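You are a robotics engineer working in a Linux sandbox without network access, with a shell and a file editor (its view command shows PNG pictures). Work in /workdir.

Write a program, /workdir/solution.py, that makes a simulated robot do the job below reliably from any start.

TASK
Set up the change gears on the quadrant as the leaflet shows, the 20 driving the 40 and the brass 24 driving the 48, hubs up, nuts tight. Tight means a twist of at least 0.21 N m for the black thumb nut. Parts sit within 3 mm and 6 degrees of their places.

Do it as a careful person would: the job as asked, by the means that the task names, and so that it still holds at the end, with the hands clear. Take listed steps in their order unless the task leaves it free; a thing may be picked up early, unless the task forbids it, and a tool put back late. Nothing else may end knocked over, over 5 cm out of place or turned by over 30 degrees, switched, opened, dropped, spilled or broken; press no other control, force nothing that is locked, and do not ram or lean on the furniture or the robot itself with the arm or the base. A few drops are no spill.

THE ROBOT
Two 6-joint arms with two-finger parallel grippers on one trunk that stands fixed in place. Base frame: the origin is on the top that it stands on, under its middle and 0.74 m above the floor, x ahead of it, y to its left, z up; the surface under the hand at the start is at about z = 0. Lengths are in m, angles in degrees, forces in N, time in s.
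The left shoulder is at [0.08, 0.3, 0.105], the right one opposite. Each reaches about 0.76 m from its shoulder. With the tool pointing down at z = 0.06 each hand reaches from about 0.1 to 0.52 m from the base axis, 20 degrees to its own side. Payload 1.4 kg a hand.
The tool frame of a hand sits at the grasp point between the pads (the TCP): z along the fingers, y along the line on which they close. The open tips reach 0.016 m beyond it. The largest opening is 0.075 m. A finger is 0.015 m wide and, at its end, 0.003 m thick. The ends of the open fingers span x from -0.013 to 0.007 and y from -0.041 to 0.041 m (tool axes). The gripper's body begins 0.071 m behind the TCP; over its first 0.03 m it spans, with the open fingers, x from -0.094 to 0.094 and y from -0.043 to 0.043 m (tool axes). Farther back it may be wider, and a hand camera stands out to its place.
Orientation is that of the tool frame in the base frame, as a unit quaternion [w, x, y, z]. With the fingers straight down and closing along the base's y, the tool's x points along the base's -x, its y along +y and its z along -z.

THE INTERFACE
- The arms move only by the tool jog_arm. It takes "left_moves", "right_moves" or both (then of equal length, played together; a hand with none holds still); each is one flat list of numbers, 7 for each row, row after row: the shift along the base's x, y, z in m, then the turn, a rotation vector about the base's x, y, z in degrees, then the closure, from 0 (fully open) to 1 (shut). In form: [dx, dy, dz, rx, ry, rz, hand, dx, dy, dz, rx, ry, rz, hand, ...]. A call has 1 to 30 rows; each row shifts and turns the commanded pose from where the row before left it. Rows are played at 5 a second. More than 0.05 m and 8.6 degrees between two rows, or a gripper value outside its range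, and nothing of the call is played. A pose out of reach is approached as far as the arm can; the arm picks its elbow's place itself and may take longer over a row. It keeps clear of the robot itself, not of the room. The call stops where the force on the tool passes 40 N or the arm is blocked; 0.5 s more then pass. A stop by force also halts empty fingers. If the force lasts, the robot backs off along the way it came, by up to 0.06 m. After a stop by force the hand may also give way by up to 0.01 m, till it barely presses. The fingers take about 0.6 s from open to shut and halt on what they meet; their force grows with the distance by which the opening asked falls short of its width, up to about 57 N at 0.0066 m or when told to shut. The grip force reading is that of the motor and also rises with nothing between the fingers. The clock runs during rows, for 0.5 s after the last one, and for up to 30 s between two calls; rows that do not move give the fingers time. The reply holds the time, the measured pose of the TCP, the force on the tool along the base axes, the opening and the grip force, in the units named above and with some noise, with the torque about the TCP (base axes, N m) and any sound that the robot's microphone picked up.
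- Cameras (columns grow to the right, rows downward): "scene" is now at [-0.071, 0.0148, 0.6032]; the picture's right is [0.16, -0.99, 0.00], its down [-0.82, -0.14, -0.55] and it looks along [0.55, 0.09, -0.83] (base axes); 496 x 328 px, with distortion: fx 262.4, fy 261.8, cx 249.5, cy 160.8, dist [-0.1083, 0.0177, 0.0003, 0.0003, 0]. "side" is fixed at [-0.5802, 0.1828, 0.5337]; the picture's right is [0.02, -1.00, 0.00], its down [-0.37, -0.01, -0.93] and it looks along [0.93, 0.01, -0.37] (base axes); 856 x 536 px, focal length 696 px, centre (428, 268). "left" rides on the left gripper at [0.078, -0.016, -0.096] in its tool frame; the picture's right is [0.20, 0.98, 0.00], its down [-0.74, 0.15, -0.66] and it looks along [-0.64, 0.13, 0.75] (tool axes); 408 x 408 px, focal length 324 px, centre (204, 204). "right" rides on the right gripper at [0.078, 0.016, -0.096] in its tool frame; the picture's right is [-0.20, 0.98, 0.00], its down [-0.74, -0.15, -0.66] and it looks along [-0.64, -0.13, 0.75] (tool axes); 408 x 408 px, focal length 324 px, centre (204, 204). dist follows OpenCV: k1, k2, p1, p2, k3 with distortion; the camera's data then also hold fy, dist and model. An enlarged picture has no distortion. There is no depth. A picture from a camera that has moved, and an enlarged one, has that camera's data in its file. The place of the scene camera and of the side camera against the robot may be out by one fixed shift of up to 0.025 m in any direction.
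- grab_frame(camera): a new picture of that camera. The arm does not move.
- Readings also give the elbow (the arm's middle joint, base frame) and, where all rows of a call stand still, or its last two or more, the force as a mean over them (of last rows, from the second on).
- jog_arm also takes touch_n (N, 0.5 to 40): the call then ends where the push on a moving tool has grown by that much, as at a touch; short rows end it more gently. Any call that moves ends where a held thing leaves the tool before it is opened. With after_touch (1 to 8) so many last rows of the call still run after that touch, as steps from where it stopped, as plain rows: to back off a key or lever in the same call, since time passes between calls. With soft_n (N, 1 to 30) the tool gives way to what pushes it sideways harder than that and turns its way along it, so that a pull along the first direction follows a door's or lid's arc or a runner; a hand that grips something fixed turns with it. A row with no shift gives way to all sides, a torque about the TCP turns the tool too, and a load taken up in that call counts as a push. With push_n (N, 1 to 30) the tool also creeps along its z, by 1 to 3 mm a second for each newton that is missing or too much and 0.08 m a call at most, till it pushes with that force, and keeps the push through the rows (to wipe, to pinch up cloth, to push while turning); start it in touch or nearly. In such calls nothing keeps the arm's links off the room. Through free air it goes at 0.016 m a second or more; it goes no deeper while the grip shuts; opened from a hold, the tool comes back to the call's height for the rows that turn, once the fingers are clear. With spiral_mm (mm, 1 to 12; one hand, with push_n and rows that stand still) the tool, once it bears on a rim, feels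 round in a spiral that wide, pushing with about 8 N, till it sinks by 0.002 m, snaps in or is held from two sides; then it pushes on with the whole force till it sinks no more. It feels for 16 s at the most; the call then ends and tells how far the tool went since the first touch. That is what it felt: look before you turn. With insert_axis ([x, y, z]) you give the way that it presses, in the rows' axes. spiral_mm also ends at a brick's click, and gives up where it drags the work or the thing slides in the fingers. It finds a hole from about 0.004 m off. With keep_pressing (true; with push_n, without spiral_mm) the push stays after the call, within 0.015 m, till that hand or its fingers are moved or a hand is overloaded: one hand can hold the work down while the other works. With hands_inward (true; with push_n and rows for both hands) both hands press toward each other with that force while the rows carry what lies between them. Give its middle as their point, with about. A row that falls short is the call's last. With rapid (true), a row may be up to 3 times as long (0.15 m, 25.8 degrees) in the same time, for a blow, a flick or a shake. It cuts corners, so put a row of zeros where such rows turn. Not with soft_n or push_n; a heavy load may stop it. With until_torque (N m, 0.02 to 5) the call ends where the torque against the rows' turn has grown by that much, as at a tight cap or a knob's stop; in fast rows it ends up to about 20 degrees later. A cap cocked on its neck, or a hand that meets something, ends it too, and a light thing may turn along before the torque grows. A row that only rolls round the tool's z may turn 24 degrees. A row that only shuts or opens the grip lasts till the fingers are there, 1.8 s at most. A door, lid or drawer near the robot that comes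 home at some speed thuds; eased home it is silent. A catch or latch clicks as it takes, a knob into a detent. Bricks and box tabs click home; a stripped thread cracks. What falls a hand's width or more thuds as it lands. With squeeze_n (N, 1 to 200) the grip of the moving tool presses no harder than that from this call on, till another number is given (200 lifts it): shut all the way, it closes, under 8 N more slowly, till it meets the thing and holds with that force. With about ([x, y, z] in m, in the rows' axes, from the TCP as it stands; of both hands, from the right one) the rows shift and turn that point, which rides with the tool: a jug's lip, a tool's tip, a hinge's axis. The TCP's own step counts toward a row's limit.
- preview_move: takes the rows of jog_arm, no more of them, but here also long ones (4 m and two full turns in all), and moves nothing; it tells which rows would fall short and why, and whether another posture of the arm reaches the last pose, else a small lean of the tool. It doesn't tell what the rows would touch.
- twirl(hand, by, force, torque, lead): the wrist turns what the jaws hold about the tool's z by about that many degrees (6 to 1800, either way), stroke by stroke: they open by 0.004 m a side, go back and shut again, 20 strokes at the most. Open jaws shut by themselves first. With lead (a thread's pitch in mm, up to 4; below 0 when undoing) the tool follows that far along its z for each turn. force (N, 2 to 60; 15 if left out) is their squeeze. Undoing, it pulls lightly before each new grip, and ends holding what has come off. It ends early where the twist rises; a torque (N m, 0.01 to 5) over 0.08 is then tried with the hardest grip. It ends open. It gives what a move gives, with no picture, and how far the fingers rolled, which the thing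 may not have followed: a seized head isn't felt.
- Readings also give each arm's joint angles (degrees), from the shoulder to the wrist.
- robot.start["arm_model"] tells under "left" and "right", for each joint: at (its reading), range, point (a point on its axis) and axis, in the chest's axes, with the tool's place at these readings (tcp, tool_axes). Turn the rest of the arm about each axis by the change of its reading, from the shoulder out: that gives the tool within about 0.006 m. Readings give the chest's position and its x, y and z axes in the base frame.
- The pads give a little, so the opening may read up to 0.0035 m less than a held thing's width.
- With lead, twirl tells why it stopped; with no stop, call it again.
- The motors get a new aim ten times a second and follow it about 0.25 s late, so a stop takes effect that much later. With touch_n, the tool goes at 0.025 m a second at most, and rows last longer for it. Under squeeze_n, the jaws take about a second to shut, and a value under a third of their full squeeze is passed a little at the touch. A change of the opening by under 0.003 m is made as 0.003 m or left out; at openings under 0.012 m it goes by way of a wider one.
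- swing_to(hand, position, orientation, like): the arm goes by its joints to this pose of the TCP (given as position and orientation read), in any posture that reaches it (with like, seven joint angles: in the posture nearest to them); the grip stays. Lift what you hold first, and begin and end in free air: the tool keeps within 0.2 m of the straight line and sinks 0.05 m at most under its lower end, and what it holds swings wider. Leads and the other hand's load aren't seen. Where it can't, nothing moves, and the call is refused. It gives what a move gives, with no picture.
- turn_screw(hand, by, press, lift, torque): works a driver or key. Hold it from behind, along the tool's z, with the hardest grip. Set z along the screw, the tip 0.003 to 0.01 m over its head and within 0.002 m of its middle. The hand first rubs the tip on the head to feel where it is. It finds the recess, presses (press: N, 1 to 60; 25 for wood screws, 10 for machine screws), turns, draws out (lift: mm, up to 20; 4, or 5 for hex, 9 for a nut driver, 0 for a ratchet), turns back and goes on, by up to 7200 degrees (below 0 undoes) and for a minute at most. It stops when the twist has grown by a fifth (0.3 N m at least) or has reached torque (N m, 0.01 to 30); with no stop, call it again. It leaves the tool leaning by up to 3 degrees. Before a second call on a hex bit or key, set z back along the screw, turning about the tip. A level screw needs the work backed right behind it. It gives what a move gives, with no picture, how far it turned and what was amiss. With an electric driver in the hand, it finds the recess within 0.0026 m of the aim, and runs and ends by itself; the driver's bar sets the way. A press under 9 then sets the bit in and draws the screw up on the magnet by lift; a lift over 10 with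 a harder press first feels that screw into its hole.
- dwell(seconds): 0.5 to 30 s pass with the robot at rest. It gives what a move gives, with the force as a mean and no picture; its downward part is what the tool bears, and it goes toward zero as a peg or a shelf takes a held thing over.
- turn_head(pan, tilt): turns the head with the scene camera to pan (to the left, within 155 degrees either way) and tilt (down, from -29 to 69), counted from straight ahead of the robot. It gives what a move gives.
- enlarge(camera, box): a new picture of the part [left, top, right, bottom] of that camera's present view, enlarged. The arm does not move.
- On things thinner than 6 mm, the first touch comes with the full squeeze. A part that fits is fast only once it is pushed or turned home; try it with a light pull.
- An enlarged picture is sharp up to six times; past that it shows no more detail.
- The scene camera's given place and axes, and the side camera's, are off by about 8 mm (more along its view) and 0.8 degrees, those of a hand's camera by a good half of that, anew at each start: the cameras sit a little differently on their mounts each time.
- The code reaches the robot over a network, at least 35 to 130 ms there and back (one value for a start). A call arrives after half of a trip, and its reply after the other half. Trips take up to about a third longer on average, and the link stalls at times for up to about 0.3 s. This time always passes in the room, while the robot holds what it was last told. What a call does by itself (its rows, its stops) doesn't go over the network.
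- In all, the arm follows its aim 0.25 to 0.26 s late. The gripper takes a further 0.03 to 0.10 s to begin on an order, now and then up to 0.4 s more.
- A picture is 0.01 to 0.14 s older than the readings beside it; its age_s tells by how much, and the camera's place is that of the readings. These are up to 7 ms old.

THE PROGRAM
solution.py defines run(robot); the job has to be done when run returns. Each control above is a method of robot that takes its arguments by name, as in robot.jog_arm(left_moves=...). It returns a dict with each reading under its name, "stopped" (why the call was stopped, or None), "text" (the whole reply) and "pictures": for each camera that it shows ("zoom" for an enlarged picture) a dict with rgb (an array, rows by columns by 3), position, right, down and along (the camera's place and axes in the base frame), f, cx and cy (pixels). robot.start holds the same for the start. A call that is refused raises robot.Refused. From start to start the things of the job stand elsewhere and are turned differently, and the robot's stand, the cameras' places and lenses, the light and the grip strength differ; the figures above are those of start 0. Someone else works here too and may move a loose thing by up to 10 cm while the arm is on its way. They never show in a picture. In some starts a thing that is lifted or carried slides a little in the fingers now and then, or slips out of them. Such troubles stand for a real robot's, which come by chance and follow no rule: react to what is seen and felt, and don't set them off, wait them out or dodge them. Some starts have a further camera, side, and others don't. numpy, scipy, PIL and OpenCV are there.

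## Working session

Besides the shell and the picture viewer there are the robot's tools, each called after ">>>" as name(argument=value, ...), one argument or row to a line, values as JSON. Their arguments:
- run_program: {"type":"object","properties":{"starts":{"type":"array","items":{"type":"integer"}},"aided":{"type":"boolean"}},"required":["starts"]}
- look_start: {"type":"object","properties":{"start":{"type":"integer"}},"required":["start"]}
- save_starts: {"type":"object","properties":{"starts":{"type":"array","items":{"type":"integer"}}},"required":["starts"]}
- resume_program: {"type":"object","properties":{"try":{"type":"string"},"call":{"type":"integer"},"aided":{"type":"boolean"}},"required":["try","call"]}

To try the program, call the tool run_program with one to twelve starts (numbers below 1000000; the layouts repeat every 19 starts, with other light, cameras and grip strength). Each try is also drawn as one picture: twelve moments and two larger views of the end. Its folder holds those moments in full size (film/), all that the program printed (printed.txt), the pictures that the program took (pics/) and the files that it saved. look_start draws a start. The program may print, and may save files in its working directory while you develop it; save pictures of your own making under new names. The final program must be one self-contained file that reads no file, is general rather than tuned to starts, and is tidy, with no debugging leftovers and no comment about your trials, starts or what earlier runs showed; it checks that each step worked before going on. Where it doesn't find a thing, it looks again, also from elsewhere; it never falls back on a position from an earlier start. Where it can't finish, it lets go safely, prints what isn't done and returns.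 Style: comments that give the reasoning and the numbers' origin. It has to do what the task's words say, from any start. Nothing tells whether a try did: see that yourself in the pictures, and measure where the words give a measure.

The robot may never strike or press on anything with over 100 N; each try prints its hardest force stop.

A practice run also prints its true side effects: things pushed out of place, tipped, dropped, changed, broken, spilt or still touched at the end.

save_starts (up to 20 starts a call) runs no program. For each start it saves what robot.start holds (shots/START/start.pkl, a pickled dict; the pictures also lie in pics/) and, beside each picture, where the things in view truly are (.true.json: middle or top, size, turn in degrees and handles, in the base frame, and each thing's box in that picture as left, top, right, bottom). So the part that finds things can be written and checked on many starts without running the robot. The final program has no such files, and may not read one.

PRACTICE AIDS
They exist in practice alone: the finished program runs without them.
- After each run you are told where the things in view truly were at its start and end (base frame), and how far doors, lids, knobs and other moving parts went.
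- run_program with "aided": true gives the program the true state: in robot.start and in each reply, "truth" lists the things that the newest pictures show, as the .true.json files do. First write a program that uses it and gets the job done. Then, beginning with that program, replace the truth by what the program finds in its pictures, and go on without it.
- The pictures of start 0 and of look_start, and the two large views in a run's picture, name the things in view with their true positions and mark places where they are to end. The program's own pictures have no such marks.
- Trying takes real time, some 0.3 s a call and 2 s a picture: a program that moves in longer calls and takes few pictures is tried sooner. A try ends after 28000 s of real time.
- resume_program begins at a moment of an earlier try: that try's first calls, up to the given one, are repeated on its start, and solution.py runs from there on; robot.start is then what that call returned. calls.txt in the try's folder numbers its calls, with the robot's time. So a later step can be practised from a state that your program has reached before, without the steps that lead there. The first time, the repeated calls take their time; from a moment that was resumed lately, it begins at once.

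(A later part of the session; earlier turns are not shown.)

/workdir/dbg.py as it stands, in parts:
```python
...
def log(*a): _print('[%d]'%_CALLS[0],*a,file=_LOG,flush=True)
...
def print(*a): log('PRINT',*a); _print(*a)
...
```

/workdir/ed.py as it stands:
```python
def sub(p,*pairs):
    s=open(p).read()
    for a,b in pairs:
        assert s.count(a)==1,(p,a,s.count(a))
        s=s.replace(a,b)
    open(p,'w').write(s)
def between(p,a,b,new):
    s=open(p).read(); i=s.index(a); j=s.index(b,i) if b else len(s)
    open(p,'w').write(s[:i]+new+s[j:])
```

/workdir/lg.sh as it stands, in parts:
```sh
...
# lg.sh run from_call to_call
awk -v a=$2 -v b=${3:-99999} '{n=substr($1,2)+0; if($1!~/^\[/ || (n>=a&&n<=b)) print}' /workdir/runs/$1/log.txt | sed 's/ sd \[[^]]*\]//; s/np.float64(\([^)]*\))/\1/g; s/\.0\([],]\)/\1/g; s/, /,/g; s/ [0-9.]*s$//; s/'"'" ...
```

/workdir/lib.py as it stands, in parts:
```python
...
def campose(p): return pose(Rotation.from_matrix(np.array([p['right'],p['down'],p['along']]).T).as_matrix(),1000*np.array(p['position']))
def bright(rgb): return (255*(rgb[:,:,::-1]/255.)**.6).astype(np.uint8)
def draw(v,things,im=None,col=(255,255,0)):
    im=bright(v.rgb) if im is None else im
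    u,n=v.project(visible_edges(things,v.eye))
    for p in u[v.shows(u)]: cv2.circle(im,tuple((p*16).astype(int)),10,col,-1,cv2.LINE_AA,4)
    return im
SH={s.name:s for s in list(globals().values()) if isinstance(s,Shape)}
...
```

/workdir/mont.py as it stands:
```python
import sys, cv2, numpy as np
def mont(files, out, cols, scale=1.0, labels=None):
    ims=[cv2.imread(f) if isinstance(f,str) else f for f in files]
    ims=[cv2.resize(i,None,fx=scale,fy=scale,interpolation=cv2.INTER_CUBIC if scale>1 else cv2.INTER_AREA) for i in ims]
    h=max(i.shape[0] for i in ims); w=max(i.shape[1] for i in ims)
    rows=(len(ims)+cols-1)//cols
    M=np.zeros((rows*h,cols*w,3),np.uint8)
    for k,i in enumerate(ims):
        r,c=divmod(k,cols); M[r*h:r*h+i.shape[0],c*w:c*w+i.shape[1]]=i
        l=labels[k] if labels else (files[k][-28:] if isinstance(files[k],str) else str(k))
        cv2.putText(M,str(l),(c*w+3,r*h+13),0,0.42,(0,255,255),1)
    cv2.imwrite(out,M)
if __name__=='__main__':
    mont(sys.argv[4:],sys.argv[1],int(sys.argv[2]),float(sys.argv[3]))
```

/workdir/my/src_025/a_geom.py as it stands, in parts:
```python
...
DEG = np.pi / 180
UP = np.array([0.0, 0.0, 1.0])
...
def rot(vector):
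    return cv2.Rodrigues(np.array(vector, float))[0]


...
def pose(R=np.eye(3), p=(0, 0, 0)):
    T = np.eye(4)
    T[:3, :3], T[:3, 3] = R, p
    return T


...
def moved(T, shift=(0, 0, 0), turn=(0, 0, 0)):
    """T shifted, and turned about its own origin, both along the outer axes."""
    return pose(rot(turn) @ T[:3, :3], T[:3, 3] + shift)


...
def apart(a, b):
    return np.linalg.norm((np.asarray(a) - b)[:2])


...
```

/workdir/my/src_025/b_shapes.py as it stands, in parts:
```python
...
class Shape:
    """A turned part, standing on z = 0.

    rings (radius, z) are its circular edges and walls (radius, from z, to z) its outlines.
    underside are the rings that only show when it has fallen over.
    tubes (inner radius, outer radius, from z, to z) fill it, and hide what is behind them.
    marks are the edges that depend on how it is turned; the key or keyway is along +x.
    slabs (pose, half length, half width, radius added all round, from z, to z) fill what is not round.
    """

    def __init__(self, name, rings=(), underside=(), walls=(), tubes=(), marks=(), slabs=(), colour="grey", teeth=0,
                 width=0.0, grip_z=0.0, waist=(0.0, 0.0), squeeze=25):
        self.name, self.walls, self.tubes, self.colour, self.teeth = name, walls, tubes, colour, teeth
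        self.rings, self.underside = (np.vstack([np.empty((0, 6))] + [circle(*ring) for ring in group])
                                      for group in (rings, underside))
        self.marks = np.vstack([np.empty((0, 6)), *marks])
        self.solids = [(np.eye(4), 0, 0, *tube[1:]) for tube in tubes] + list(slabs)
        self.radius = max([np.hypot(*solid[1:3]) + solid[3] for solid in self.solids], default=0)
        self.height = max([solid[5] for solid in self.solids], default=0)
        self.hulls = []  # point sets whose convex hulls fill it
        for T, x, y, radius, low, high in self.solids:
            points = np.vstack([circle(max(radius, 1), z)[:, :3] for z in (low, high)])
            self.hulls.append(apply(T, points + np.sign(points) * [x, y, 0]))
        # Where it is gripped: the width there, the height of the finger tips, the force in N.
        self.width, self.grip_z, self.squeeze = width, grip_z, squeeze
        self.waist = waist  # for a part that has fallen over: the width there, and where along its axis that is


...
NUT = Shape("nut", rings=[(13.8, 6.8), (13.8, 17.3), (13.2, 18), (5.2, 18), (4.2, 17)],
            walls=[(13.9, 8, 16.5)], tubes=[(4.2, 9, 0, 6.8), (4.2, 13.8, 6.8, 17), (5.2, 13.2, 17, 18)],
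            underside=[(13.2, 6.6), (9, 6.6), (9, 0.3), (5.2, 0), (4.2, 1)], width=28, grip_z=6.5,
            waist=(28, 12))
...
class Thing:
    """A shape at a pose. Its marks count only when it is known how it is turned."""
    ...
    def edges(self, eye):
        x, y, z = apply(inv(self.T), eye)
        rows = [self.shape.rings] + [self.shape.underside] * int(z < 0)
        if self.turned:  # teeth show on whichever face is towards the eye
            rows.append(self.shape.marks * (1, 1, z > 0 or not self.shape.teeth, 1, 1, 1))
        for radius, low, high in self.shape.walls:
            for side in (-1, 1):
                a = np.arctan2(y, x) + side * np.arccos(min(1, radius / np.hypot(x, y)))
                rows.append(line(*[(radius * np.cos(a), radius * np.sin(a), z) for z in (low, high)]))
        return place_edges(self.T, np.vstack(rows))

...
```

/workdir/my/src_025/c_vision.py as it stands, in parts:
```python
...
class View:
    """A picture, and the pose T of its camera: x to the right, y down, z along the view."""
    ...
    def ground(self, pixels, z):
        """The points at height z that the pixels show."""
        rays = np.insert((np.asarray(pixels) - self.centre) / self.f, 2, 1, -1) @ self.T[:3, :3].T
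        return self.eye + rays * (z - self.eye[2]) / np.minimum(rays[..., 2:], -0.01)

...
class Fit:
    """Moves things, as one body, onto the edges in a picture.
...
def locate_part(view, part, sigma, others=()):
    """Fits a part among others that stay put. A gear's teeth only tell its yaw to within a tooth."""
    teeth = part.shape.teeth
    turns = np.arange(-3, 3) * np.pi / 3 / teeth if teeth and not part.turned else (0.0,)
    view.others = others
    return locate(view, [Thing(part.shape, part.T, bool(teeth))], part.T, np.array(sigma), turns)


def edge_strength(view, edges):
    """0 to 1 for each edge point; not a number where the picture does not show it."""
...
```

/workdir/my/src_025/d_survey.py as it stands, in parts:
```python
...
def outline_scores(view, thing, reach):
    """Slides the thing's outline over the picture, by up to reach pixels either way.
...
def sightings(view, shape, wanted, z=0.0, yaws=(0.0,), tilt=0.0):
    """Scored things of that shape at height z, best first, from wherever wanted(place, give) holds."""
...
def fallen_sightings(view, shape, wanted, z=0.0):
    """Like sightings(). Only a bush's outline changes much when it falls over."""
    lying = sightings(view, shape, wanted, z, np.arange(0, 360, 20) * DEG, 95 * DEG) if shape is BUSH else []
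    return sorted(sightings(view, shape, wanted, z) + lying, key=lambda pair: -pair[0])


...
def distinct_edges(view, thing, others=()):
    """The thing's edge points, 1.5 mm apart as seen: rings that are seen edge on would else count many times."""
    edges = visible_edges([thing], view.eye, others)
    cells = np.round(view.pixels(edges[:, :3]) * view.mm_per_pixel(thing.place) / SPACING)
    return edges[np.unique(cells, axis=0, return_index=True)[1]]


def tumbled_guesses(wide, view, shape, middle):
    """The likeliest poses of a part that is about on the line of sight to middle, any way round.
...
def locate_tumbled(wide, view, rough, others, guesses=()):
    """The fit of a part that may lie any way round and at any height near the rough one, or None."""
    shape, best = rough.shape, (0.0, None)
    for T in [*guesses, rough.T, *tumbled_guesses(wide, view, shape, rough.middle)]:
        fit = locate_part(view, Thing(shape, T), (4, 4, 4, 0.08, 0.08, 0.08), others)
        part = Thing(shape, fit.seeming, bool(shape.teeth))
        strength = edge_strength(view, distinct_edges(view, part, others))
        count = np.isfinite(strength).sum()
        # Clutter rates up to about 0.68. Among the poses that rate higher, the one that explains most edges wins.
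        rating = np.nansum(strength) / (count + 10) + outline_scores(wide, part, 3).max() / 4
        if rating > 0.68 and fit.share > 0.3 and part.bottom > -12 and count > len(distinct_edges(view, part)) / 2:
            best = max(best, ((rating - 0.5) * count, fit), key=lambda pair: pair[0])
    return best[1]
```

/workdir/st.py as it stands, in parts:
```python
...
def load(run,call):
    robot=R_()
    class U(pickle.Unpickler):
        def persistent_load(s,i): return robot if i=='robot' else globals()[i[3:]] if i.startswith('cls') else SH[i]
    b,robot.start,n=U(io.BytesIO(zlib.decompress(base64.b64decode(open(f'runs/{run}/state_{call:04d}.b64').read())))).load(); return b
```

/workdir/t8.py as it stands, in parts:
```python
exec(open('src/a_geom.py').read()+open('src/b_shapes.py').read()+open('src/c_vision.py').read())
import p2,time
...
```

View /workdir/my/m.png

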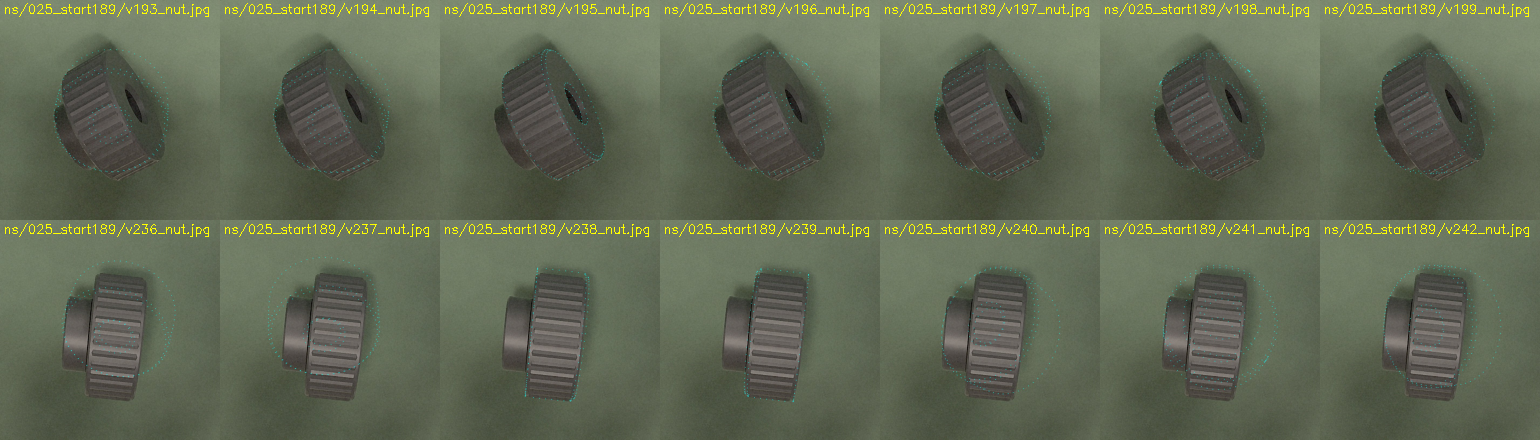

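```bash
cd /workdir && cat t27.py st.py lib.py; head -c 600 runs/025_start189/pics/960_zoom.json; ls runs/025_start189/pics | wc -l; grep -c "enlarge\|grab_frame" runs/025_start189/calls.txt; ls runs/025_start189/pics | head -8; head -12 runs/025_start189/calls.txt
```

```text
from t22 import *
def one(i):
    d=D[i]; known=[Thing(SH[a],b,c) for a,b,c in d['known']]; run=d['id'][:3]; res=[]
    allt=[(K[t['name']],1000*np.array(t['centre'])+OFF[run],t['tilt']) for t in d['truth'] if t['name'] in K]
    near=np.r_[d['at'][:2],30]
    for shape in {SH[d['shape']],[NUT,WASHER,BUSH,SPACER,GEAR_20,GEAR_24][i%6]}:
        wide=mk(d,'wide'); zoom=mk(d,'zoom')
        for t in known:
            if t.shape.colour==shape.colour and t.shape is not PLATE: wide.cover(t.hulls())
        S=sorted([p for z in (0,35) for p in fallen_sightings(wide,shape,lambda place,give: apart(place,near)<120+give,z)],key=lambda p:-p[0]); C=[]
        for s,t in S:
            if s>0.3 and all(np.linalg.norm(wide.pixels(t.middle)-wide.pixels(c.middle))>25 for _,c in C): C.append((s,t))
        for s,t in C[:4]:
            if zoom.shows(zoom.pixels(np.vstack(t.hulls()))).mean()<0.8: continue
            ray=t.middle-wide.eye; ray/=np.linalg.norm(ray)
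            under=[(a,p,tl) for a,p,tl in allt if np.linalg.norm(np.cross(p-t.middle,ray))<(14 if a is shape else a.radius+6)]
            mine=[u for u in under if u[0] is shape]
            kind='true' if mine else 'other' if under else 'none'
            out=[]
            for fit,st,n,fill,vis in locate_tumbled(wide,zoom,t,known):
                th=Thing(shape,fit.T); tl=np.arccos(th.T[2,2])/DEG; ok=False
                for _,p,tilt in mine:
                    dt=abs(tl-tilt) if shape not in (WASHER,SPACER) else min(abs(tl-tilt),abs(180-tl-tilt))
                    ok|=dt<9 and np.linalg.norm(th.middle-p)<13
                out.append(dict(share=fit.share,st=st,n=n,fill=fill,vis=vis,ok=ok,bottom=th.bottom,tilt=tl,shade=shade_fits(wide,th)))
            res.append((d['id'],shape.name,kind,s,out))
    return res
if __name__=='__main__':
    idx=[i for i,d in enumerate(D) if d['truth']]
    R=sum(Pool(2).map(one,idx,4),[]); pickle.dump(R,open('my/fall2.pkl','wb')); print(len(R))
from lib import *
import io,base64,zlib
class R_: pass
def load(run,call):
    robot=R_()
    class U(pickle.Unpickler):
        def persistent_load(s,i): return robot if i=='robot' else globals()[i[3:]] if i.startswith('cls') else SH[i]
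    b,robot.start,n=U(io.BytesIO(zlib.decompress(base64.b64decode(open(f'runs/{run}/state_{call:04d}.b64').read())))).load(); return b
import glob,pickle,time,json,os
exec(''.join(open(f).read() for f in sorted(glob.glob('/workdir/src/[a-z]_*.py'))))
from mont import mont

K={'keyed bush':BUSH,'red gear spacer':SPACER,'gear washer':WASHER,'black thumb nut':NUT,'forty tooth gear':GEAR_40,'forty-eight tooth gear':GEAR_48,'twenty-four tooth gear':GEAR_24,'twenty tooth gear':GEAR_20,'thirty-two tooth gear':GEAR_32}
def campose(p): return pose(Rotation.from_matrix(np.array([p['right'],p['down'],p['along']]).T).as_matrix(),1000*np.array(p['position']))
def bright(rgb): return (255*(rgb[:,:,::-1]/255.)**.6).astype(np.uint8)
def draw(v,things,im=None,col=(255,255,0)):
    im=bright(v.rgb) if im is None else im
    u,n=v.project(visible_edges(things,v.eye))
    for p in u[v.shows(u)]: cv2.circle(im,tuple((p*16).astype(int)),10,col,-1,cv2.LINE_AA,4)
    return im
SH={s.name:s for s in list(globals().values()) if isinstance(s,Shape)}
def views(run):
    for n,call,rgb,f,c,VT,cov,things,T,sigma,res in pickle.load(open(f'runs/{run}/views.pkl','rb')):
        if n==0: continue
        v=View(dict(rgb=rgb,f=f,cx=c[0]+.5,cy=c[1]+.5),VT); v.covered=cov
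        yield n,v,[Thing(SH[a],b,c) for a,b,c in things],T,sigma,res
def o6(A,B): return (offset(A,B)*[1,1,1,57.3,57.3,57.3]).round(1).tolist()
{"position": [-0.0724, 0.0186, 0.6026], "right": [0.2081, -0.9781, 0.0], "down": [-0.8192, -0.1742, -0.5464], "along": [0.5344, 0.1137, -0.8375], "f": 210.2, "cx": 250.0, "cy": 159.0, "age_s": 0.028}1218
605
000_left.json
000_left.png
000_right.json
000_right.png
000_scene.json
000_scene.png
000_side.json
000_side.png
1 6.6 s jog_arm
2 13.2 s jog_arm
3 17.0 s jog_arm
4 18.1 s turn_head
5 18.2 s enlarge
6 18.3 s enlarge
7 18.4 s enlarge
8 18.5 s enlarge
9 18.5 s enlarge
10 18.6 s enlarge
11 18.7 s enlarge
12 18.8 s enlarge
```

```bash
cd /workdir && python3 - <<'E'
from ed import *
sub('src/b_shapes.py',
 ("walls=[(13.9, 8, 16.5)], tubes","walls=[(13.9, 8, 16.5), (9, 0.5, 6.5)], tubes"),
 ("[self.shape.underside] * int(z < 0)","[self.shape.underside] * int(z < 0.6 * np.hypot(x, y))"),
 ("underside are the rings that only show when it has fallen over.","underside are the rings that only show from below or from a low angle."))
sub('src/d_survey.py',
 ("""    for T in [*guesses, rough.T, *tumbled_guesses(wide, view, shape, rough.middle)]:""",
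  """    overturned = rough.T @ pose(rot([np.pi, 0, 0]), UP * shape.height)
    for T in [*guesses, rough.T, overturned, *tumbled_guesses(wide, view, shape, rough.middle)]:"""))
E
cat > t32.py <<'E'
from lib import *
import re,sys
from multiprocessing import Pool
def pics(run):
    calls=[l.split() for l in open(f'runs/{run}/calls.txt')]
    pc=[(int(c[0]),c[3]) for c in calls if c[3] in('enlarge','grab_frame')]
    fs=sorted([f for f in glob.glob(f'runs/{run}/pics/*.png') if not os.path.basename(f).startswith('000')],key=lambda f:int(os.path.basename(f).split('_')[0]))
    assert len(pc)==len(fs); return [(a,b,f) for (a,b),f in zip(pc,fs)]
def view(f):
    p=json.load(open(f[:-3]+'json')); p['rgb']=cv2.imread(f)[:,:,::-1].copy(); return View(p,campose(p))
def cases(name):
    for run in sorted(os.listdir('runs')):
        if run[:3] not in('024','025'): continue
        P=None
        for l in open(f'runs/{run}/log.txt'):
            m=re.match(r"\[(\d+)\] measure_fallen -> (.*)",l)
            if m and name in m[2][:30]:
                P=P or pics(run); c=int(m[1]); r=eval(m[2].replace('np.float64',''))
                z=[p for p in P if p[0]==c and p[1]=='enlarge']; w=[p for p in P if p[0]<=c and p[1]=='grab_frame'][-1]
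                if z and (r[0] or np.any([apart(t[0],r[2])<45 for t in r[-1]])): yield run,c,w[2],z[0][2],r
def one(a):
    run,c,w,z,r=a; shape=SH[r[1]]; wide,zoom=view(w),view(z)
    mid=zoom.ground(zoom.size/2,10); ray=(mid-zoom.eye)/np.linalg.norm(mid-zoom.eye)
    S=sorted([p for h in (0,35) for p in fallen_sightings(wide,shape,lambda place,give: np.linalg.norm(np.cross(place-mid,ray))<25+give,h)],key=lambda p:-p[0])
    if not S: return run,c,'none'
    rough=S[0][1]; out=[]
    for T in [rough.T, rough.T @ pose(rot([np.pi, 0, 0]), UP * shape.height),*tumbled_guesses(wide,zoom,shape,rough.middle)]:
        fit=locate_part(zoom,Thing(shape,T),(4,4,4,.08,.08,.08),[]); part=Thing(shape,fit.seeming,bool(shape.teeth))
        st=edge_strength(zoom,distinct_edges(zoom,part)); n=np.isfinite(st).sum(); fill=outline_scores(wide,part,3).max()
        out.append((round(np.nansum(st)/(n+10)+fill/4,2),round(fit.share,2),round(float(fill),2),int(n),round(np.arccos(part.T[2,2])/DEG),round(part.bottom)))
    t=sorted(r[-1],key=lambda t:apart(t[0],r[2]))[:1]
    return run,c,r[0],r[4],'true',[x[1] for x in t if apart(x[0],r[2])<45],[tuple(float(v) if i<3 else v for i,v in enumerate(o)) for o in sorted(set(out),key=lambda o:-(o[0]-.5)*o[3])[:2]]
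if __name__=='__main__':
    for r in Pool(2).map(one,list(cases(sys.argv[1])),1): print(*r)
E
time python3 t32.py nut
```

```text
024_start183 1196 True 179 true [180] [(0.82, 0.23, 0.89, 158, 173, 3), (0.81, 0.25, 0.89, 157, 173, 3)]
024_start183 1202 True 178 true [180] [(0.74, 0.19, 0.65, 137, 174, -2), (0.71, 0.21, 0.62, 134, 174, 0)]
024_start183 1236 False 98 true [90] [(0.95, 0.35, 0.82, 106, 90, 10), (0.77, 0.18, 0.7, 164, 155, -2)]
024_start183 1243 False 0 true [90] [(0.7, 0.23, 0.72, 106, 91, 18), (0.73, 0.19, 0.86, 87, 99, 0)]
024_start183 1249 True 89 true [90] [(0.81, 0.28, 0.9, 81, 86, 2), (0.65, 0.16, 0.64, 167, 175, -2)]
024_start183 1254 True 90 true [90] [(0.72, 0.22, 0.61, 163, 170, -3), (0.89, 0.29, 0.85, 86, 89, 21)]
024_start183 1260 True 89 true [90] [(0.81, 0.38, 0.33, 139, 89, 4), (0.73, 0.21, 0.34, 145, 85, 1)]
024_start183 1297 True 0 true [] [(0.91, 0.54, 0.88, 132, 3, 8), (0.84, 0.22, 0.91, 139, 6, 3)]
024_start183 1334 True 0 true [] [(0.9, 0.6, 0.87, 142, 3, 7), (0.84, 0.32, 0.9, 141, 4, 4)]
024_start183 1720 True 0 true [] [(0.91, 0.53, 0.88, 135, 3, 9), (0.79, 0.2, 0.94, 141, 6, 3)]
024_start183 1768 True 179 true [180] [(0.95, 0.51, 0.88, 160, 177, 15), (0.97, 0.46, 0.89, 137, 3, 8)]
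024_start183 1773 True 179 true [180] [(0.99, 0.33, 0.91, 133, 4, 11), (0.96, 0.36, 0.92, 137, 10, 12)]
024_start183 1809 True 90 true [90] [(0.79, 0.37, 0.67, 124, 92, 6), (0.79, 0.27, 0.69, 122, 91, 3)]
024_start183 1845 True 90 true [90] [(0.93, 0.53, 0.87, 136, 87, -1), (0.74, 0.21, 0.85, 125, 55, 2)]
024_start183 1877 True 0 true [] [(0.9, 0.5, 0.91, 140, 3, 10), (0.84, 0.25, 0.91, 141, 5, 9)]
025_start172 1145 True 179 true [180] [(0.87, 0.4, 0.88, 162, 180, 4), (0.87, 0.39, 0.88, 162, 179, 4)]
025_start172 1151 True 178 true [180] [(0.82, 0.34, 0.86, 136, 179, 4), (0.81, 0.33, 0.79, 120, 4, -1)]
025_start172 1187 True 89 true [90] [(0.82, 0.57, 0.28, 141, 88, 1), (0.81, 0.41, 0.28, 140, 88, 1)]
025_start172 1223 True 0 true [] [(0.93, 0.6, 0.88, 133, 1, 4), (0.86, 0.33, 0.88, 138, 5, 3)]
025_start172 1420 True 0 true [] [(0.86, 0.55, 0.9, 131, 2, 7), (0.79, 0.29, 0.94, 140, 5, 2)]
025_start172 1468 True 89 true [90] [(0.79, 0.35, 0.84, 116, 87, 4), (0.65, 0.28, 0.71, 102, 90, 18)]
025_start172 1474 True 89 true [90] [(0.96, 0.56, 0.84, 144, 88, 5), (0.96, 0.57, 0.83, 144, 88, 5)]
025_start172 1512 True 0 true [] [(0.91, 0.59, 0.9, 140, 1, 4), (0.91, 0.58, 0.9, 136, 1, 4)]
025_start179 1538 True 0 true [] [(0.81, 0.55, 0.89, 128, 2, 0), (0.7, 0.21, 0.86, 137, 7, 0)]
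025_start179 1720 True 179 true [180] [(0.77, 0.35, 0.86, 153, 177, 0), (0.76, 0.36, 0.86, 155, 178, 0)]
025_start179 1726 True 179 true [180] [(0.76, 0.29, 0.71, 135, 177, 2), (0.74, 0.25, 0.71, 136, 177, 2)]
025_start179 1760 True 92 true [90] [(0.82, 0.27, 0.83, 103, 92, 1), (0.73, 0.32, 0.71, 105, 93, 15)]
025_start179 1812 True 90 true [90] [(0.76, 0.37, 0.84, 108, 92, -1), (0.75, 0.25, 0.71, 104, 92, 15)]
025_start179 1844 True 92 true [90] [(0.76, 0.24, 0.81, 119, 95, -1), (0.72, 0.28, 0.71, 105, 92, 15)]
025_start179 1878 True 90 true [90] [(0.78, 0.33, 0.83, 114, 92, 0), (0.74, 0.27, 0.7, 107, 91, 16)]
025_start179 1911 True 92 true [90] [(0.79, 0.35, 0.81, 109, 92, 0), (0.75, 0.32, 0.7, 104, 93, 15)]
025_start179 1947 True 90 true [90] [(0.78, 0.32, 0.81, 113, 92, -1), (0.74, 0.24, 0.69, 108, 91, 16)]
025_start179 1979 True 90 true [90] [(0.8, 0.27, 0.81, 111, 93, 0), (0.74, 0.27, 0.7, 105, 92, 16)]
025_start179 2014 True 0 true [] [(0.75, 0.51, 0.89, 133, 2, -1), (0.75, 0.51, 0.88, 131, 2, -1)]
025_start180 1100 True 178 true [180] [(0.87, 0.35, 0.88, 151, 179, 1), (0.82, 0.37, 0.88, 147, 178, 0)]
025_start180 1105 True 179 true [180] [(0.86, 0.3, 0.79, 136, 178, 1), (0.87, 0.28, 0.79, 131, 179, 2)]
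025_start180 1140 True 92 true [90] [(0.83, 0.26, 0.81, 113, 90, -1), (0.77, 0.23, 0.69, 107, 89, 16)]
025_start180 1176 True 0 true [] [(0.96, 0.61, 0.88, 143, 1, 0), (0.96, 0.61, 0.88, 142, 1, 0)]
025_start184 1351 True 90 true [90] [(0.81, 0.4, 0.73, 157, 86, 19), (0.79, 0.26, 0.72, 139, 93, 19)]
025_start184 1363 True 89 true [90] [(0.86, 0.27, 0.9, 126, 88, 5), (0.75, 0.23, 0.77, 129, 92, 19)]
025_start184 1368 True 89 true [90] [(0.98, 0.47, 0.82, 142, 89, 5), (0.97, 0.3, 0.84, 142, 88, 4)]
025_start184 1409 True 0 true [] [(0.9, 0.46, 0.92, 133, 5, 13), (0.79, 0.29, 0.93, 142, 11, 12)]
025_start189 968 False 0 true [90] [(0.65, 0.3, 0.71, 126, 92, 0), (0.53, 0.15, 0.66, 161, 167, -3)]
025_start189 976 False 0 true [90] [(0.66, 0.26, 0.8, 111, 92, 10), (0.66, 0.24, 0.8, 106, 92, 10)]
025_start189 984 True 90 true [90] [(0.69, 0.46, 0.69, 118, 92, 4), (0.69, 0.34, 0.69, 114, 92, 4)]
025_start189 989 True 89 true [90] [(0.8, 0.31, 0.87, 139, 89, 6), (0.74, 0.21, 0.87, 141, 85, 5)]
025_start189 1023 True 0 true [] [(0.81, 0.55, 0.91, 132, 2, 4), (0.8, 0.55, 0.91, 132, 2, 4)]
025_start189 1078 False 0 true [90] [(0.62, 0.23, 0.84, 109, 85, -2), (0.62, 0.28, 0.83, 86, 91, 9)]
025_start189 1086 False 0 true [90] [(0.63, 0.27, 0.81, 123, 93, 1), (0.62, 0.22, 0.71, 109, 91, 12)]
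025_start189 1094 False 0 true [90] [(0.65, 0.32, 0.81, 122, 91, 5), (0.56, 0.15, 0.72, 162, 167, -4)]
025_start189 1102 False 0 true [90] [(0.66, 0.22, 0.79, 132, 91, -1), (0.67, 0.29, 0.78, 124, 93, -1)]
025_start189 1110 True 89 true [90] [(0.74, 0.31, 0.9, 131, 91, 3), (0.61, 0.18, 0.86, 132, 132, 4)]
025_start189 1116 True 88 true [90] [(0.63, 0.17, 0.81, 106, 99, 5), (0.66, 0.24, 0.89, 85, 87, 2)]
025_start189 1147 True 89 true [90] [(0.89, 0.58, 0.88, 139, 90, 8), (0.82, 0.28, 0.9, 142, 89, 7)]
025_start189 1190 True 178 true [180] [(0.78, 0.33, 0.88, 144, 178, 4), (0.8, 0.38, 0.87, 130, 2, -1)]
025_start189 1196 True 180 true [180] [(0.75, 0.35, 0.74, 118, 3, 0), (0.73, 0.3, 0.76, 128, 4, -2)]
025_start189 1233 True 92 true [90] [(0.76, 0.3, 0.81, 107, 88, 7), (0.64, 0.22, 0.73, 124, 41, 1)]
025_start189 1267 True 0 true [] [(0.82, 0.39, 0.89, 129, 3, 4), (0.81, 0.53, 0.89, 130, 2, 5)]
025_start189 1656 True 0 true [180] [(0.75, 0.4, 0.86, 137, 4, 2), (0.74, 0.35, 0.85, 139, 5, 2)]
025_start189 2202 True 89 true [90] [(0.69, 0.27, 0.76, 131, 89, 3), (0.53, 0.19, 0.62, 84, 76, -1)]
025_start189 2207 True 89 true [90] [(0.79, 0.27, 0.86, 96, 91, 9), (0.8, 0.29, 0.87, 92, 91, 8)]
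025_start189 2238 True 89 true [90] [(0.78, 0.27, 0.91, 143, 86, 5), (0.77, 0.31, 0.91, 136, 86, 6)]
025_start189 2276 True 0 true [] [(0.79, 0.56, 0.88, 133, 2, 5), (0.79, 0.56, 0.89, 132, 2, 5)]
025_start189 2321 True 89 true [90] [(0.66, 0.37, 0.84, 116, 92, 5), (0.56, 0.16, 0.76, 155, 169, -2)]
025_start189 2327 True 89 true [90] [(0.84, 0.31, 0.9, 142, 88, 6), (0.78, 0.24, 0.9, 138, 90, 6)]
025_start189 2361 True 0 true [] [(0.8, 0.39, 0.92, 141, 3, 4), (0.8, 0.32, 0.92, 140, 3, 4)]
real	4m48.065s
user	9m24.372s
sys	0m0.914s
```

```bash
cd /workdir && cat > t33.py <<'E'
from t32 import *
ims=[]
for run,c in (('025_start189',1078),('025_start189',1656),('024_start183',1768)):
    z=[p for p in pics(run) if p[0]==c][0][2]; v=view(z); print(v.rgb.shape,v.f)
    ims.append(cv2.resize(bright(v.rgb)[60:348,60:348],None,fx=2.2,fy=2.2,interpolation=cv2.INTER_CUBIC))
mont(ims,'my/m.png',3)
E
python3 t33.py
```

```text
(408, 408, 3) 1282.6
(408, 408, 3) 1484.3
(408, 408, 3) 1295.1
```

View /workdir/my/m.png

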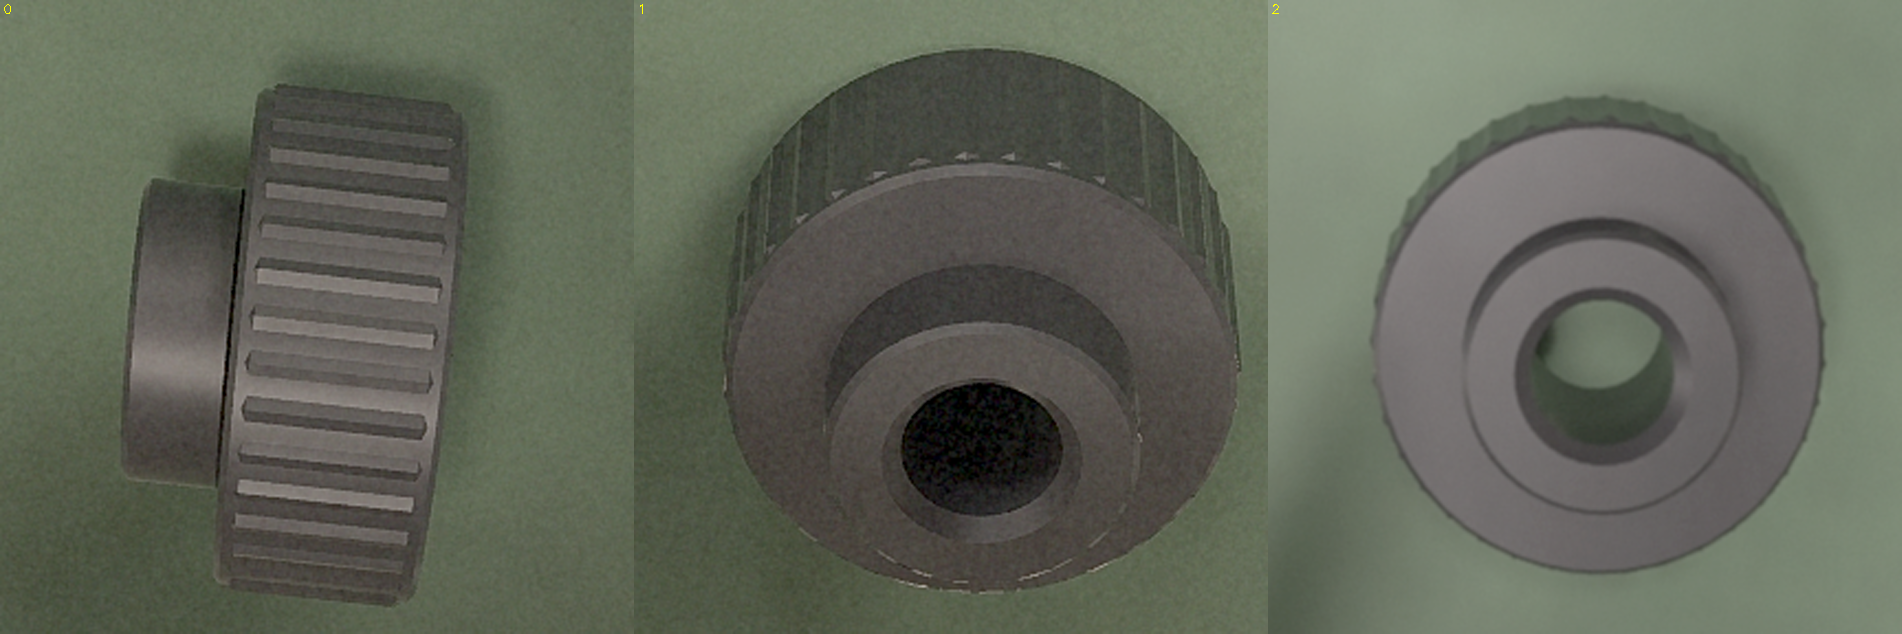

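```bash
cd /workdir && python3 - <<'E'
from ed import *
between('src/b_shapes.py','NUT = Shape("nut"','PEG_SEAT','''NUT = Shape("nut", rings=[(13.8, 6.8), (13.8, 17.3), (13.2, 18), (5.2, 18), (4.2, 17)],
            underside=[(13.2, 6), (8.25, 6), (8.25, 0.4), (5.1, 0), (4.2, 1)], walls=[(13.9, 8, 16.5), (8.25, 0.5, 6)],
            tubes=[(4.2, 8.25, 0, 6.8), (4.2, 13.8, 6.8, 17), (5.2, 13.2, 17, 18)], width=28, grip_z=6.5, waist=(28, 12))
''')
E
sed -i "s/list(cases(sys.argv\[1\]))/[c for c in cases(sys.argv[1]) if c[0][-3:] in sys.argv[2:] and (c[4][4]>20 or not c[4][0] or c[1]==1656)]/" t32.py; time python3 t32.py nut 189 183
```

```text
024_start183 1196 True 179 true [180] [(0.88, 0.23, 0.88, 158, 174, 3), (0.86, 0.27, 0.9, 154, 174, 1)]
024_start183 1202 True 178 true [180] [(0.82, 0.24, 0.68, 139, 175, -5), (0.76, 0.23, 0.64, 142, 176, -1)]
024_start183 1236 False 98 true [90] [(0.99, 0.45, 0.82, 108, 91, 14), (0.8, 0.15, 0.7, 134, 38, -2)]
024_start183 1243 False 0 true [90] [(0.8, 0.26, 0.84, 91, 96, -4), (0.66, 0.16, 0.67, 152, 177, -2)]
024_start183 1249 True 89 true [90] [(0.84, 0.34, 0.92, 86, 90, 2), (0.64, 0.13, 0.66, 143, 7, -1)]
024_start183 1254 True 90 true [90] [(0.96, 0.3, 0.88, 91, 93, 17), (0.77, 0.19, 0.72, 132, 46, 0)]
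024_start183 1260 True 89 true [90] [(0.81, 0.4, 0.33, 140, 90, 4), (0.81, 0.39, 0.33, 139, 89, 4)]
024_start183 1768 True 179 true [180] [(0.99, 0.31, 0.9, 139, 178, 17), (0.97, 0.46, 0.89, 137, 3, 8)]
024_start183 1773 True 179 true [180] [(1.06, 0.43, 0.91, 139, 177, 17), (0.99, 0.34, 0.9, 133, 4, 11)]
024_start183 1809 True 90 true [90] [(0.79, 0.37, 0.68, 124, 92, 6), (0.79, 0.27, 0.7, 122, 91, 3)]
024_start183 1845 True 90 true [90] [(0.93, 0.53, 0.87, 136, 87, -1), (0.7, 0.23, 0.85, 144, 126, 2)]
025_start189 968 False 0 true [90] [(0.68, 0.44, 0.71, 129, 92, 2), (0.53, 0.17, 0.65, 160, 169, -2)]
025_start189 976 False 0 true [90] [(0.66, 0.24, 0.83, 110, 92, 9), (0.64, 0.18, 0.8, 116, 92, 10)]
025_start189 984 True 90 true [90] [(0.7, 0.46, 0.7, 118, 92, 4), (0.53, 0.14, 0.7, 135, 17, -3)]
025_start189 989 True 89 true [90] [(0.84, 0.45, 0.84, 135, 91, 7), (0.76, 0.26, 0.86, 138, 86, 6)]
025_start189 1078 False 0 true [90] [(0.7, 0.23, 0.86, 89, 91, 9), (0.55, 0.16, 0.65, 156, 167, -5)]
025_start189 1086 False 0 true [90] [(0.69, 0.34, 0.84, 122, 93, 1), (0.61, 0.2, 0.74, 119, 89, 12)]
025_start189 1094 False 0 true [90] [(0.7, 0.34, 0.83, 129, 92, 5), (0.58, 0.14, 0.69, 129, 51, 2)]
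025_start189 1102 False 0 true [90] [(0.7, 0.31, 0.79, 126, 92, 1), (0.7, 0.28, 0.78, 126, 93, 1)]
025_start189 1110 True 89 true [90] [(0.79, 0.47, 0.9, 131, 91, 5), (0.63, 0.21, 0.88, 132, 134, 4)]
025_start189 1116 True 88 true [90] [(0.71, 0.48, 0.88, 100, 92, 5), (0.71, 0.28, 0.91, 96, 89, 4)]
025_start189 1147 True 89 true [90] [(0.9, 0.58, 0.89, 138, 90, 8), (0.83, 0.33, 0.91, 143, 88, 7)]
025_start189 1190 True 178 true [180] [(0.84, 0.49, 0.88, 161, 178, 5), (0.83, 0.53, 0.88, 162, 178, 4)]
025_start189 1196 True 180 true [180] [(0.77, 0.33, 0.8, 143, 180, 4), (0.77, 0.24, 0.82, 140, 175, 2)]
025_start189 1233 True 92 true [90] [(0.82, 0.31, 0.87, 116, 89, 1), (0.73, 0.24, 0.77, 110, 87, 14)]
025_start189 1656 True 0 true [180] [(0.75, 0.4, 0.86, 137, 4, 2), (0.73, 0.21, 0.89, 147, 178, 4)]
025_start189 2202 True 89 true [90] [(0.72, 0.34, 0.78, 135, 89, 4), (0.71, 0.45, 0.78, 126, 90, 4)]
025_start189 2207 True 89 true [90] [(0.86, 0.4, 0.89, 94, 90, 8), (0.64, 0.21, 0.71, 133, 43, 4)]
025_start189 2238 True 89 true [90] [(0.78, 0.27, 0.91, 143, 86, 5), (0.77, 0.31, 0.91, 136, 86, 6)]
025_start189 2321 True 89 true [90] [(0.71, 0.43, 0.87, 126, 92, 3), (0.56, 0.16, 0.76, 151, 171, -2)]
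025_start189 2327 True 89 true [90] [(0.89, 0.59, 0.88, 144, 90, 8), (0.89, 0.45, 0.88, 140, 90, 8)]
real	2m35.219s
user	4m52.900s
sys	0m0.508s
```

```bash
cd /workdir && cat > t34.py <<'E'
from t32 import *
def make(p):
    return Shape("nut", rings=[(p['rc'], p['zc']), (13.8, 17.3), (13.2, 18), (5.2, 18), (4.2, 17)],
            underside=[(p['rf'], p['zf']), (p['r'], p['zf']), (p['r'], p['zr']), (p['rb'], 0), (p['ri'], 1)], walls=[(13.9, 8, 16.5), (p['r'], 0.5, 6)],
            tubes=[(p['ri'], p['r'], 0, p['zc']), (p['ri'], min(13.8,p['rc']), p['zc'], 17), (5.2, 13.2, 17, 18)], width=28, grip_z=6.5, waist=(28, 12))
p=dict(rc=13.8,zc=6.8,rf=13.2,zf=6,r=8.25,zr=0.4,rb=5.1,ri=4.2)
data=[]
for a in cases('nut'):
    run,c,w,z,r=a
    if (run[-3:],c) in [('183',1768),('183',1773),('183',1196),('189',1190),('189',1656),('172',1145),('180',1100),('179',1720)]:
        wide,zoom=view(w),view(z); mid=zoom.ground(zoom.size/2,10); ray=(mid-zoom.eye)/np.linalg.norm(mid-zoom.eye)
        S=sorted(sightings(wide,NUT,lambda place,give: np.linalg.norm(np.cross(place-mid,ray))<25+give,0),key=lambda p:-p[0])
        T=S[0][1].T@pose(rot([np.pi,0,0]),UP*18)
        T=max([locate_part(zoom,Thing(NUT,moved(T,ray*d)),(3,3,3,.03,.03,.03)) for d in (-12,-6,0,6)],key=lambda f:f.share).seeming
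        data.append([zoom,T])
def score(p,keep=False):
    s=make(p); out=[]
    for d in data:
        f=Fit(d[0],[Thing(s,d[1])],d[1],d[1],np.array([4,4,4,.08,.08,.08])); out.append(f.share)
        if keep: d[1]=f.seeming
    return np.array(out)
print(score(p,True).round(2))
for step in (0.3,0.2,0.1):
    for k in p:
        c=[dict(p,**{k:round(p[k]+d*step,2)}) for d in (0,-1,1,-2,2)]; p=max(c,key=lambda q:score(q).mean())
    print(p,score(p,True).round(2))
mont([cv2.resize(draw(d[0],[Thing(make(p),d[1])])[60:348,60:348],None,fx=1.5,fy=1.5) for d in data],'my/m.png',4)
E
time python3 t34.py
```

```text
[0.51 0.55 0.55 0.52 0.51 0.49 0.54 0.48]
{'rc': 13.8, 'zc': 7.1, 'rf': 13.2, 'zf': 6.0, 'r': 8.25, 'zr': 0.4, 'rb': 5.1, 'ri': 4.2} [0.55 0.57 0.6  0.58 0.53 0.49 0.58 0.51]
{'rc': 13.8, 'zc': 7.1, 'rf': 13.2, 'zf': 6.0, 'r': 8.25, 'zr': 0.4, 'rb': 5.1, 'ri': 4.2} [0.55 0.57 0.6  0.58 0.53 0.49 0.58 0.51]
{'rc': 13.8, 'zc': 7.1, 'rf': 13.2, 'zf': 5.9, 'r': 8.25, 'zr': 0.4, 'rb': 5.2, 'ri': 4.2} [0.56 0.58 0.6  0.62 0.56 0.52 0.61 0.55]
real	1m9.173s
user	1m8.593s
sys	0m0.101s
```

View /workdir/my/m.png

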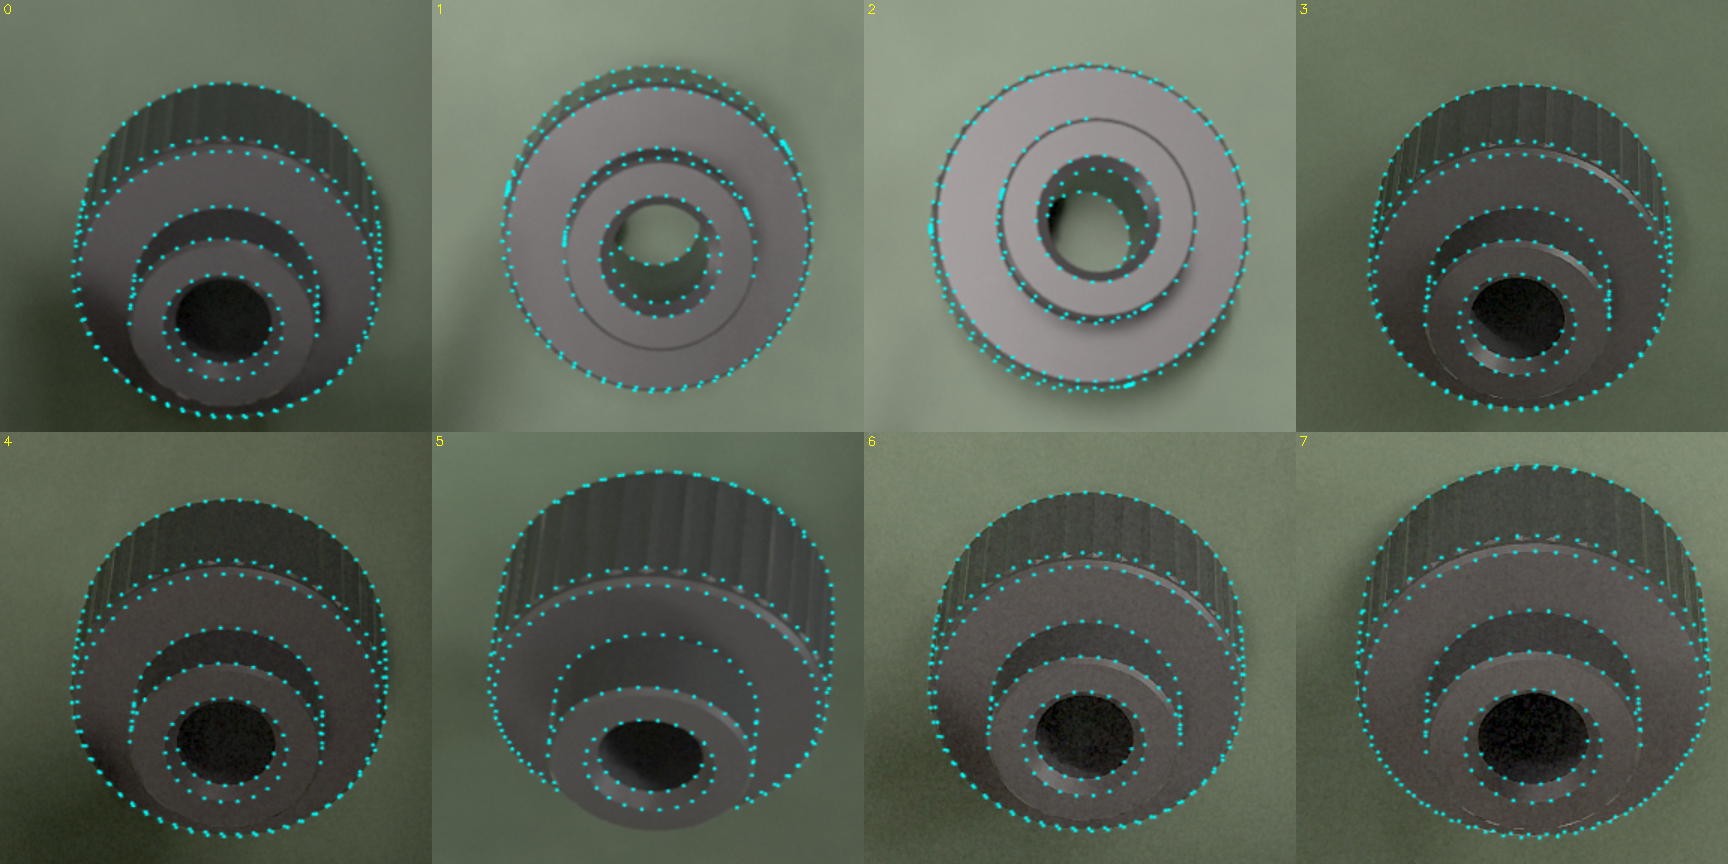

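```bash
cd /workdir && python3 t28.py | head -10 | cut -c1-200; python3 - <<'E'
import pickle,numpy as np
R=pickle.load(open('/workdir/my/fall2.pkl','rb'))
for nm,f in dict(cur=lambda o:min(o['st']+o['fill']/4-.68,o['share']-.3),mix=lambda o:min(o['st']+o['fill']/4+o['share']/2-.85,o['share']-.28),mix2=lambda o:min(o['st']+o['fill']/4+o['share']/2-.82,o['share']-.28),mix3=lambda o:min(o['st']+o['fill']/4+o['share']/2-.88,o['share']-.25)).items():
    B=[]
    for r in R:
        c=[o for o in r[4] if o['bottom']>-12 and o['vis']>0.5 and f(o)>0]
        if c: B.append((r,max(c,key=lambda o:(o['st']+o['fill']/4-.5)*o['n'])))
    print(nm,'ok',sum(o['ok'] for r,o in B),[sum(not o['ok'] and r[2]==k for r,o in B) for k in ('true','other','none')])
E
```

```text
Counter({('true', True): 90, ('none', False): 77, ('other', False): 57, ('true', False): 6})
share 0  | th 0.63 ok 83 wrongpose 3 other 11 none 26 | th 0.70 ok 77 wrongpose 3 other 7 none 19 | th 0.74 ok 68 wrongpose 3 other 4 none 18
share 1  | th 0.63 ok 84 wrongpose 2 other 11 none 26 | th 0.70 ok 78 wrongpose 2 other 7 none 19 | th 0.74 ok 69 wrongpose 2 other 4 none 17
st 0  | th 0.68 ok 85 wrongpose 3 other 13 none 2 | th 0.72 ok 79 wrongpose 3 other 11 none 2 | th 0.77 ok 70 wrongpose 1 other 8 none 2
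st 1  | th 0.68 ok 85 wrongpose 3 other 13 none 2 | th 0.72 ok 79 wrongpose 2 other 11 none 2 | th 0.77 ok 70 wrongpose 1 other 8 none 2
st0 0  | th 0.55 ok 84 wrongpose 3 other 12 none 2 | th 0.59 ok 78 wrongpose 3 other 9 none 2 | th 0.62 ok 69 wrongpose 2 other 6 none 1
st0 1  | th 0.55 ok 85 wrongpose 2 other 12 none 2 | th 0.59 ok 79 wrongpose 2 other 8 none 1 | th 0.62 ok 70 wrongpose 1 other 6 none 1
both 0  | th 1.21 ok 84 wrongpose 2 other 11 none 7 | th 1.30 ok 78 wrongpose 2 other 7 none 3 | th 1.36 ok 69 wrongpose 2 other 5 none 2
both 1  | th 1.21 ok 85 wrongpose 1 other 11 none 7 | th 1.30 ok 79 wrongpose 1 other 7 none 3 | th 1.36 ok 70 wrongpose 1 other 5 none 2
both2 0  | th 1.78 ok 84 wrongpose 2 other 9 none 3 | th 1.89 ok 78 wrongpose 2 other 8 none 2 | th 1.98 ok 69 wrongpose 2 other 6 none 2
cur ok 83 [2, 12, 2]
mix ok 86 [2, 12, 3]
mix2 ok 87 [3, 14, 5]
mix3 ok 86 [1, 11, 3]
```

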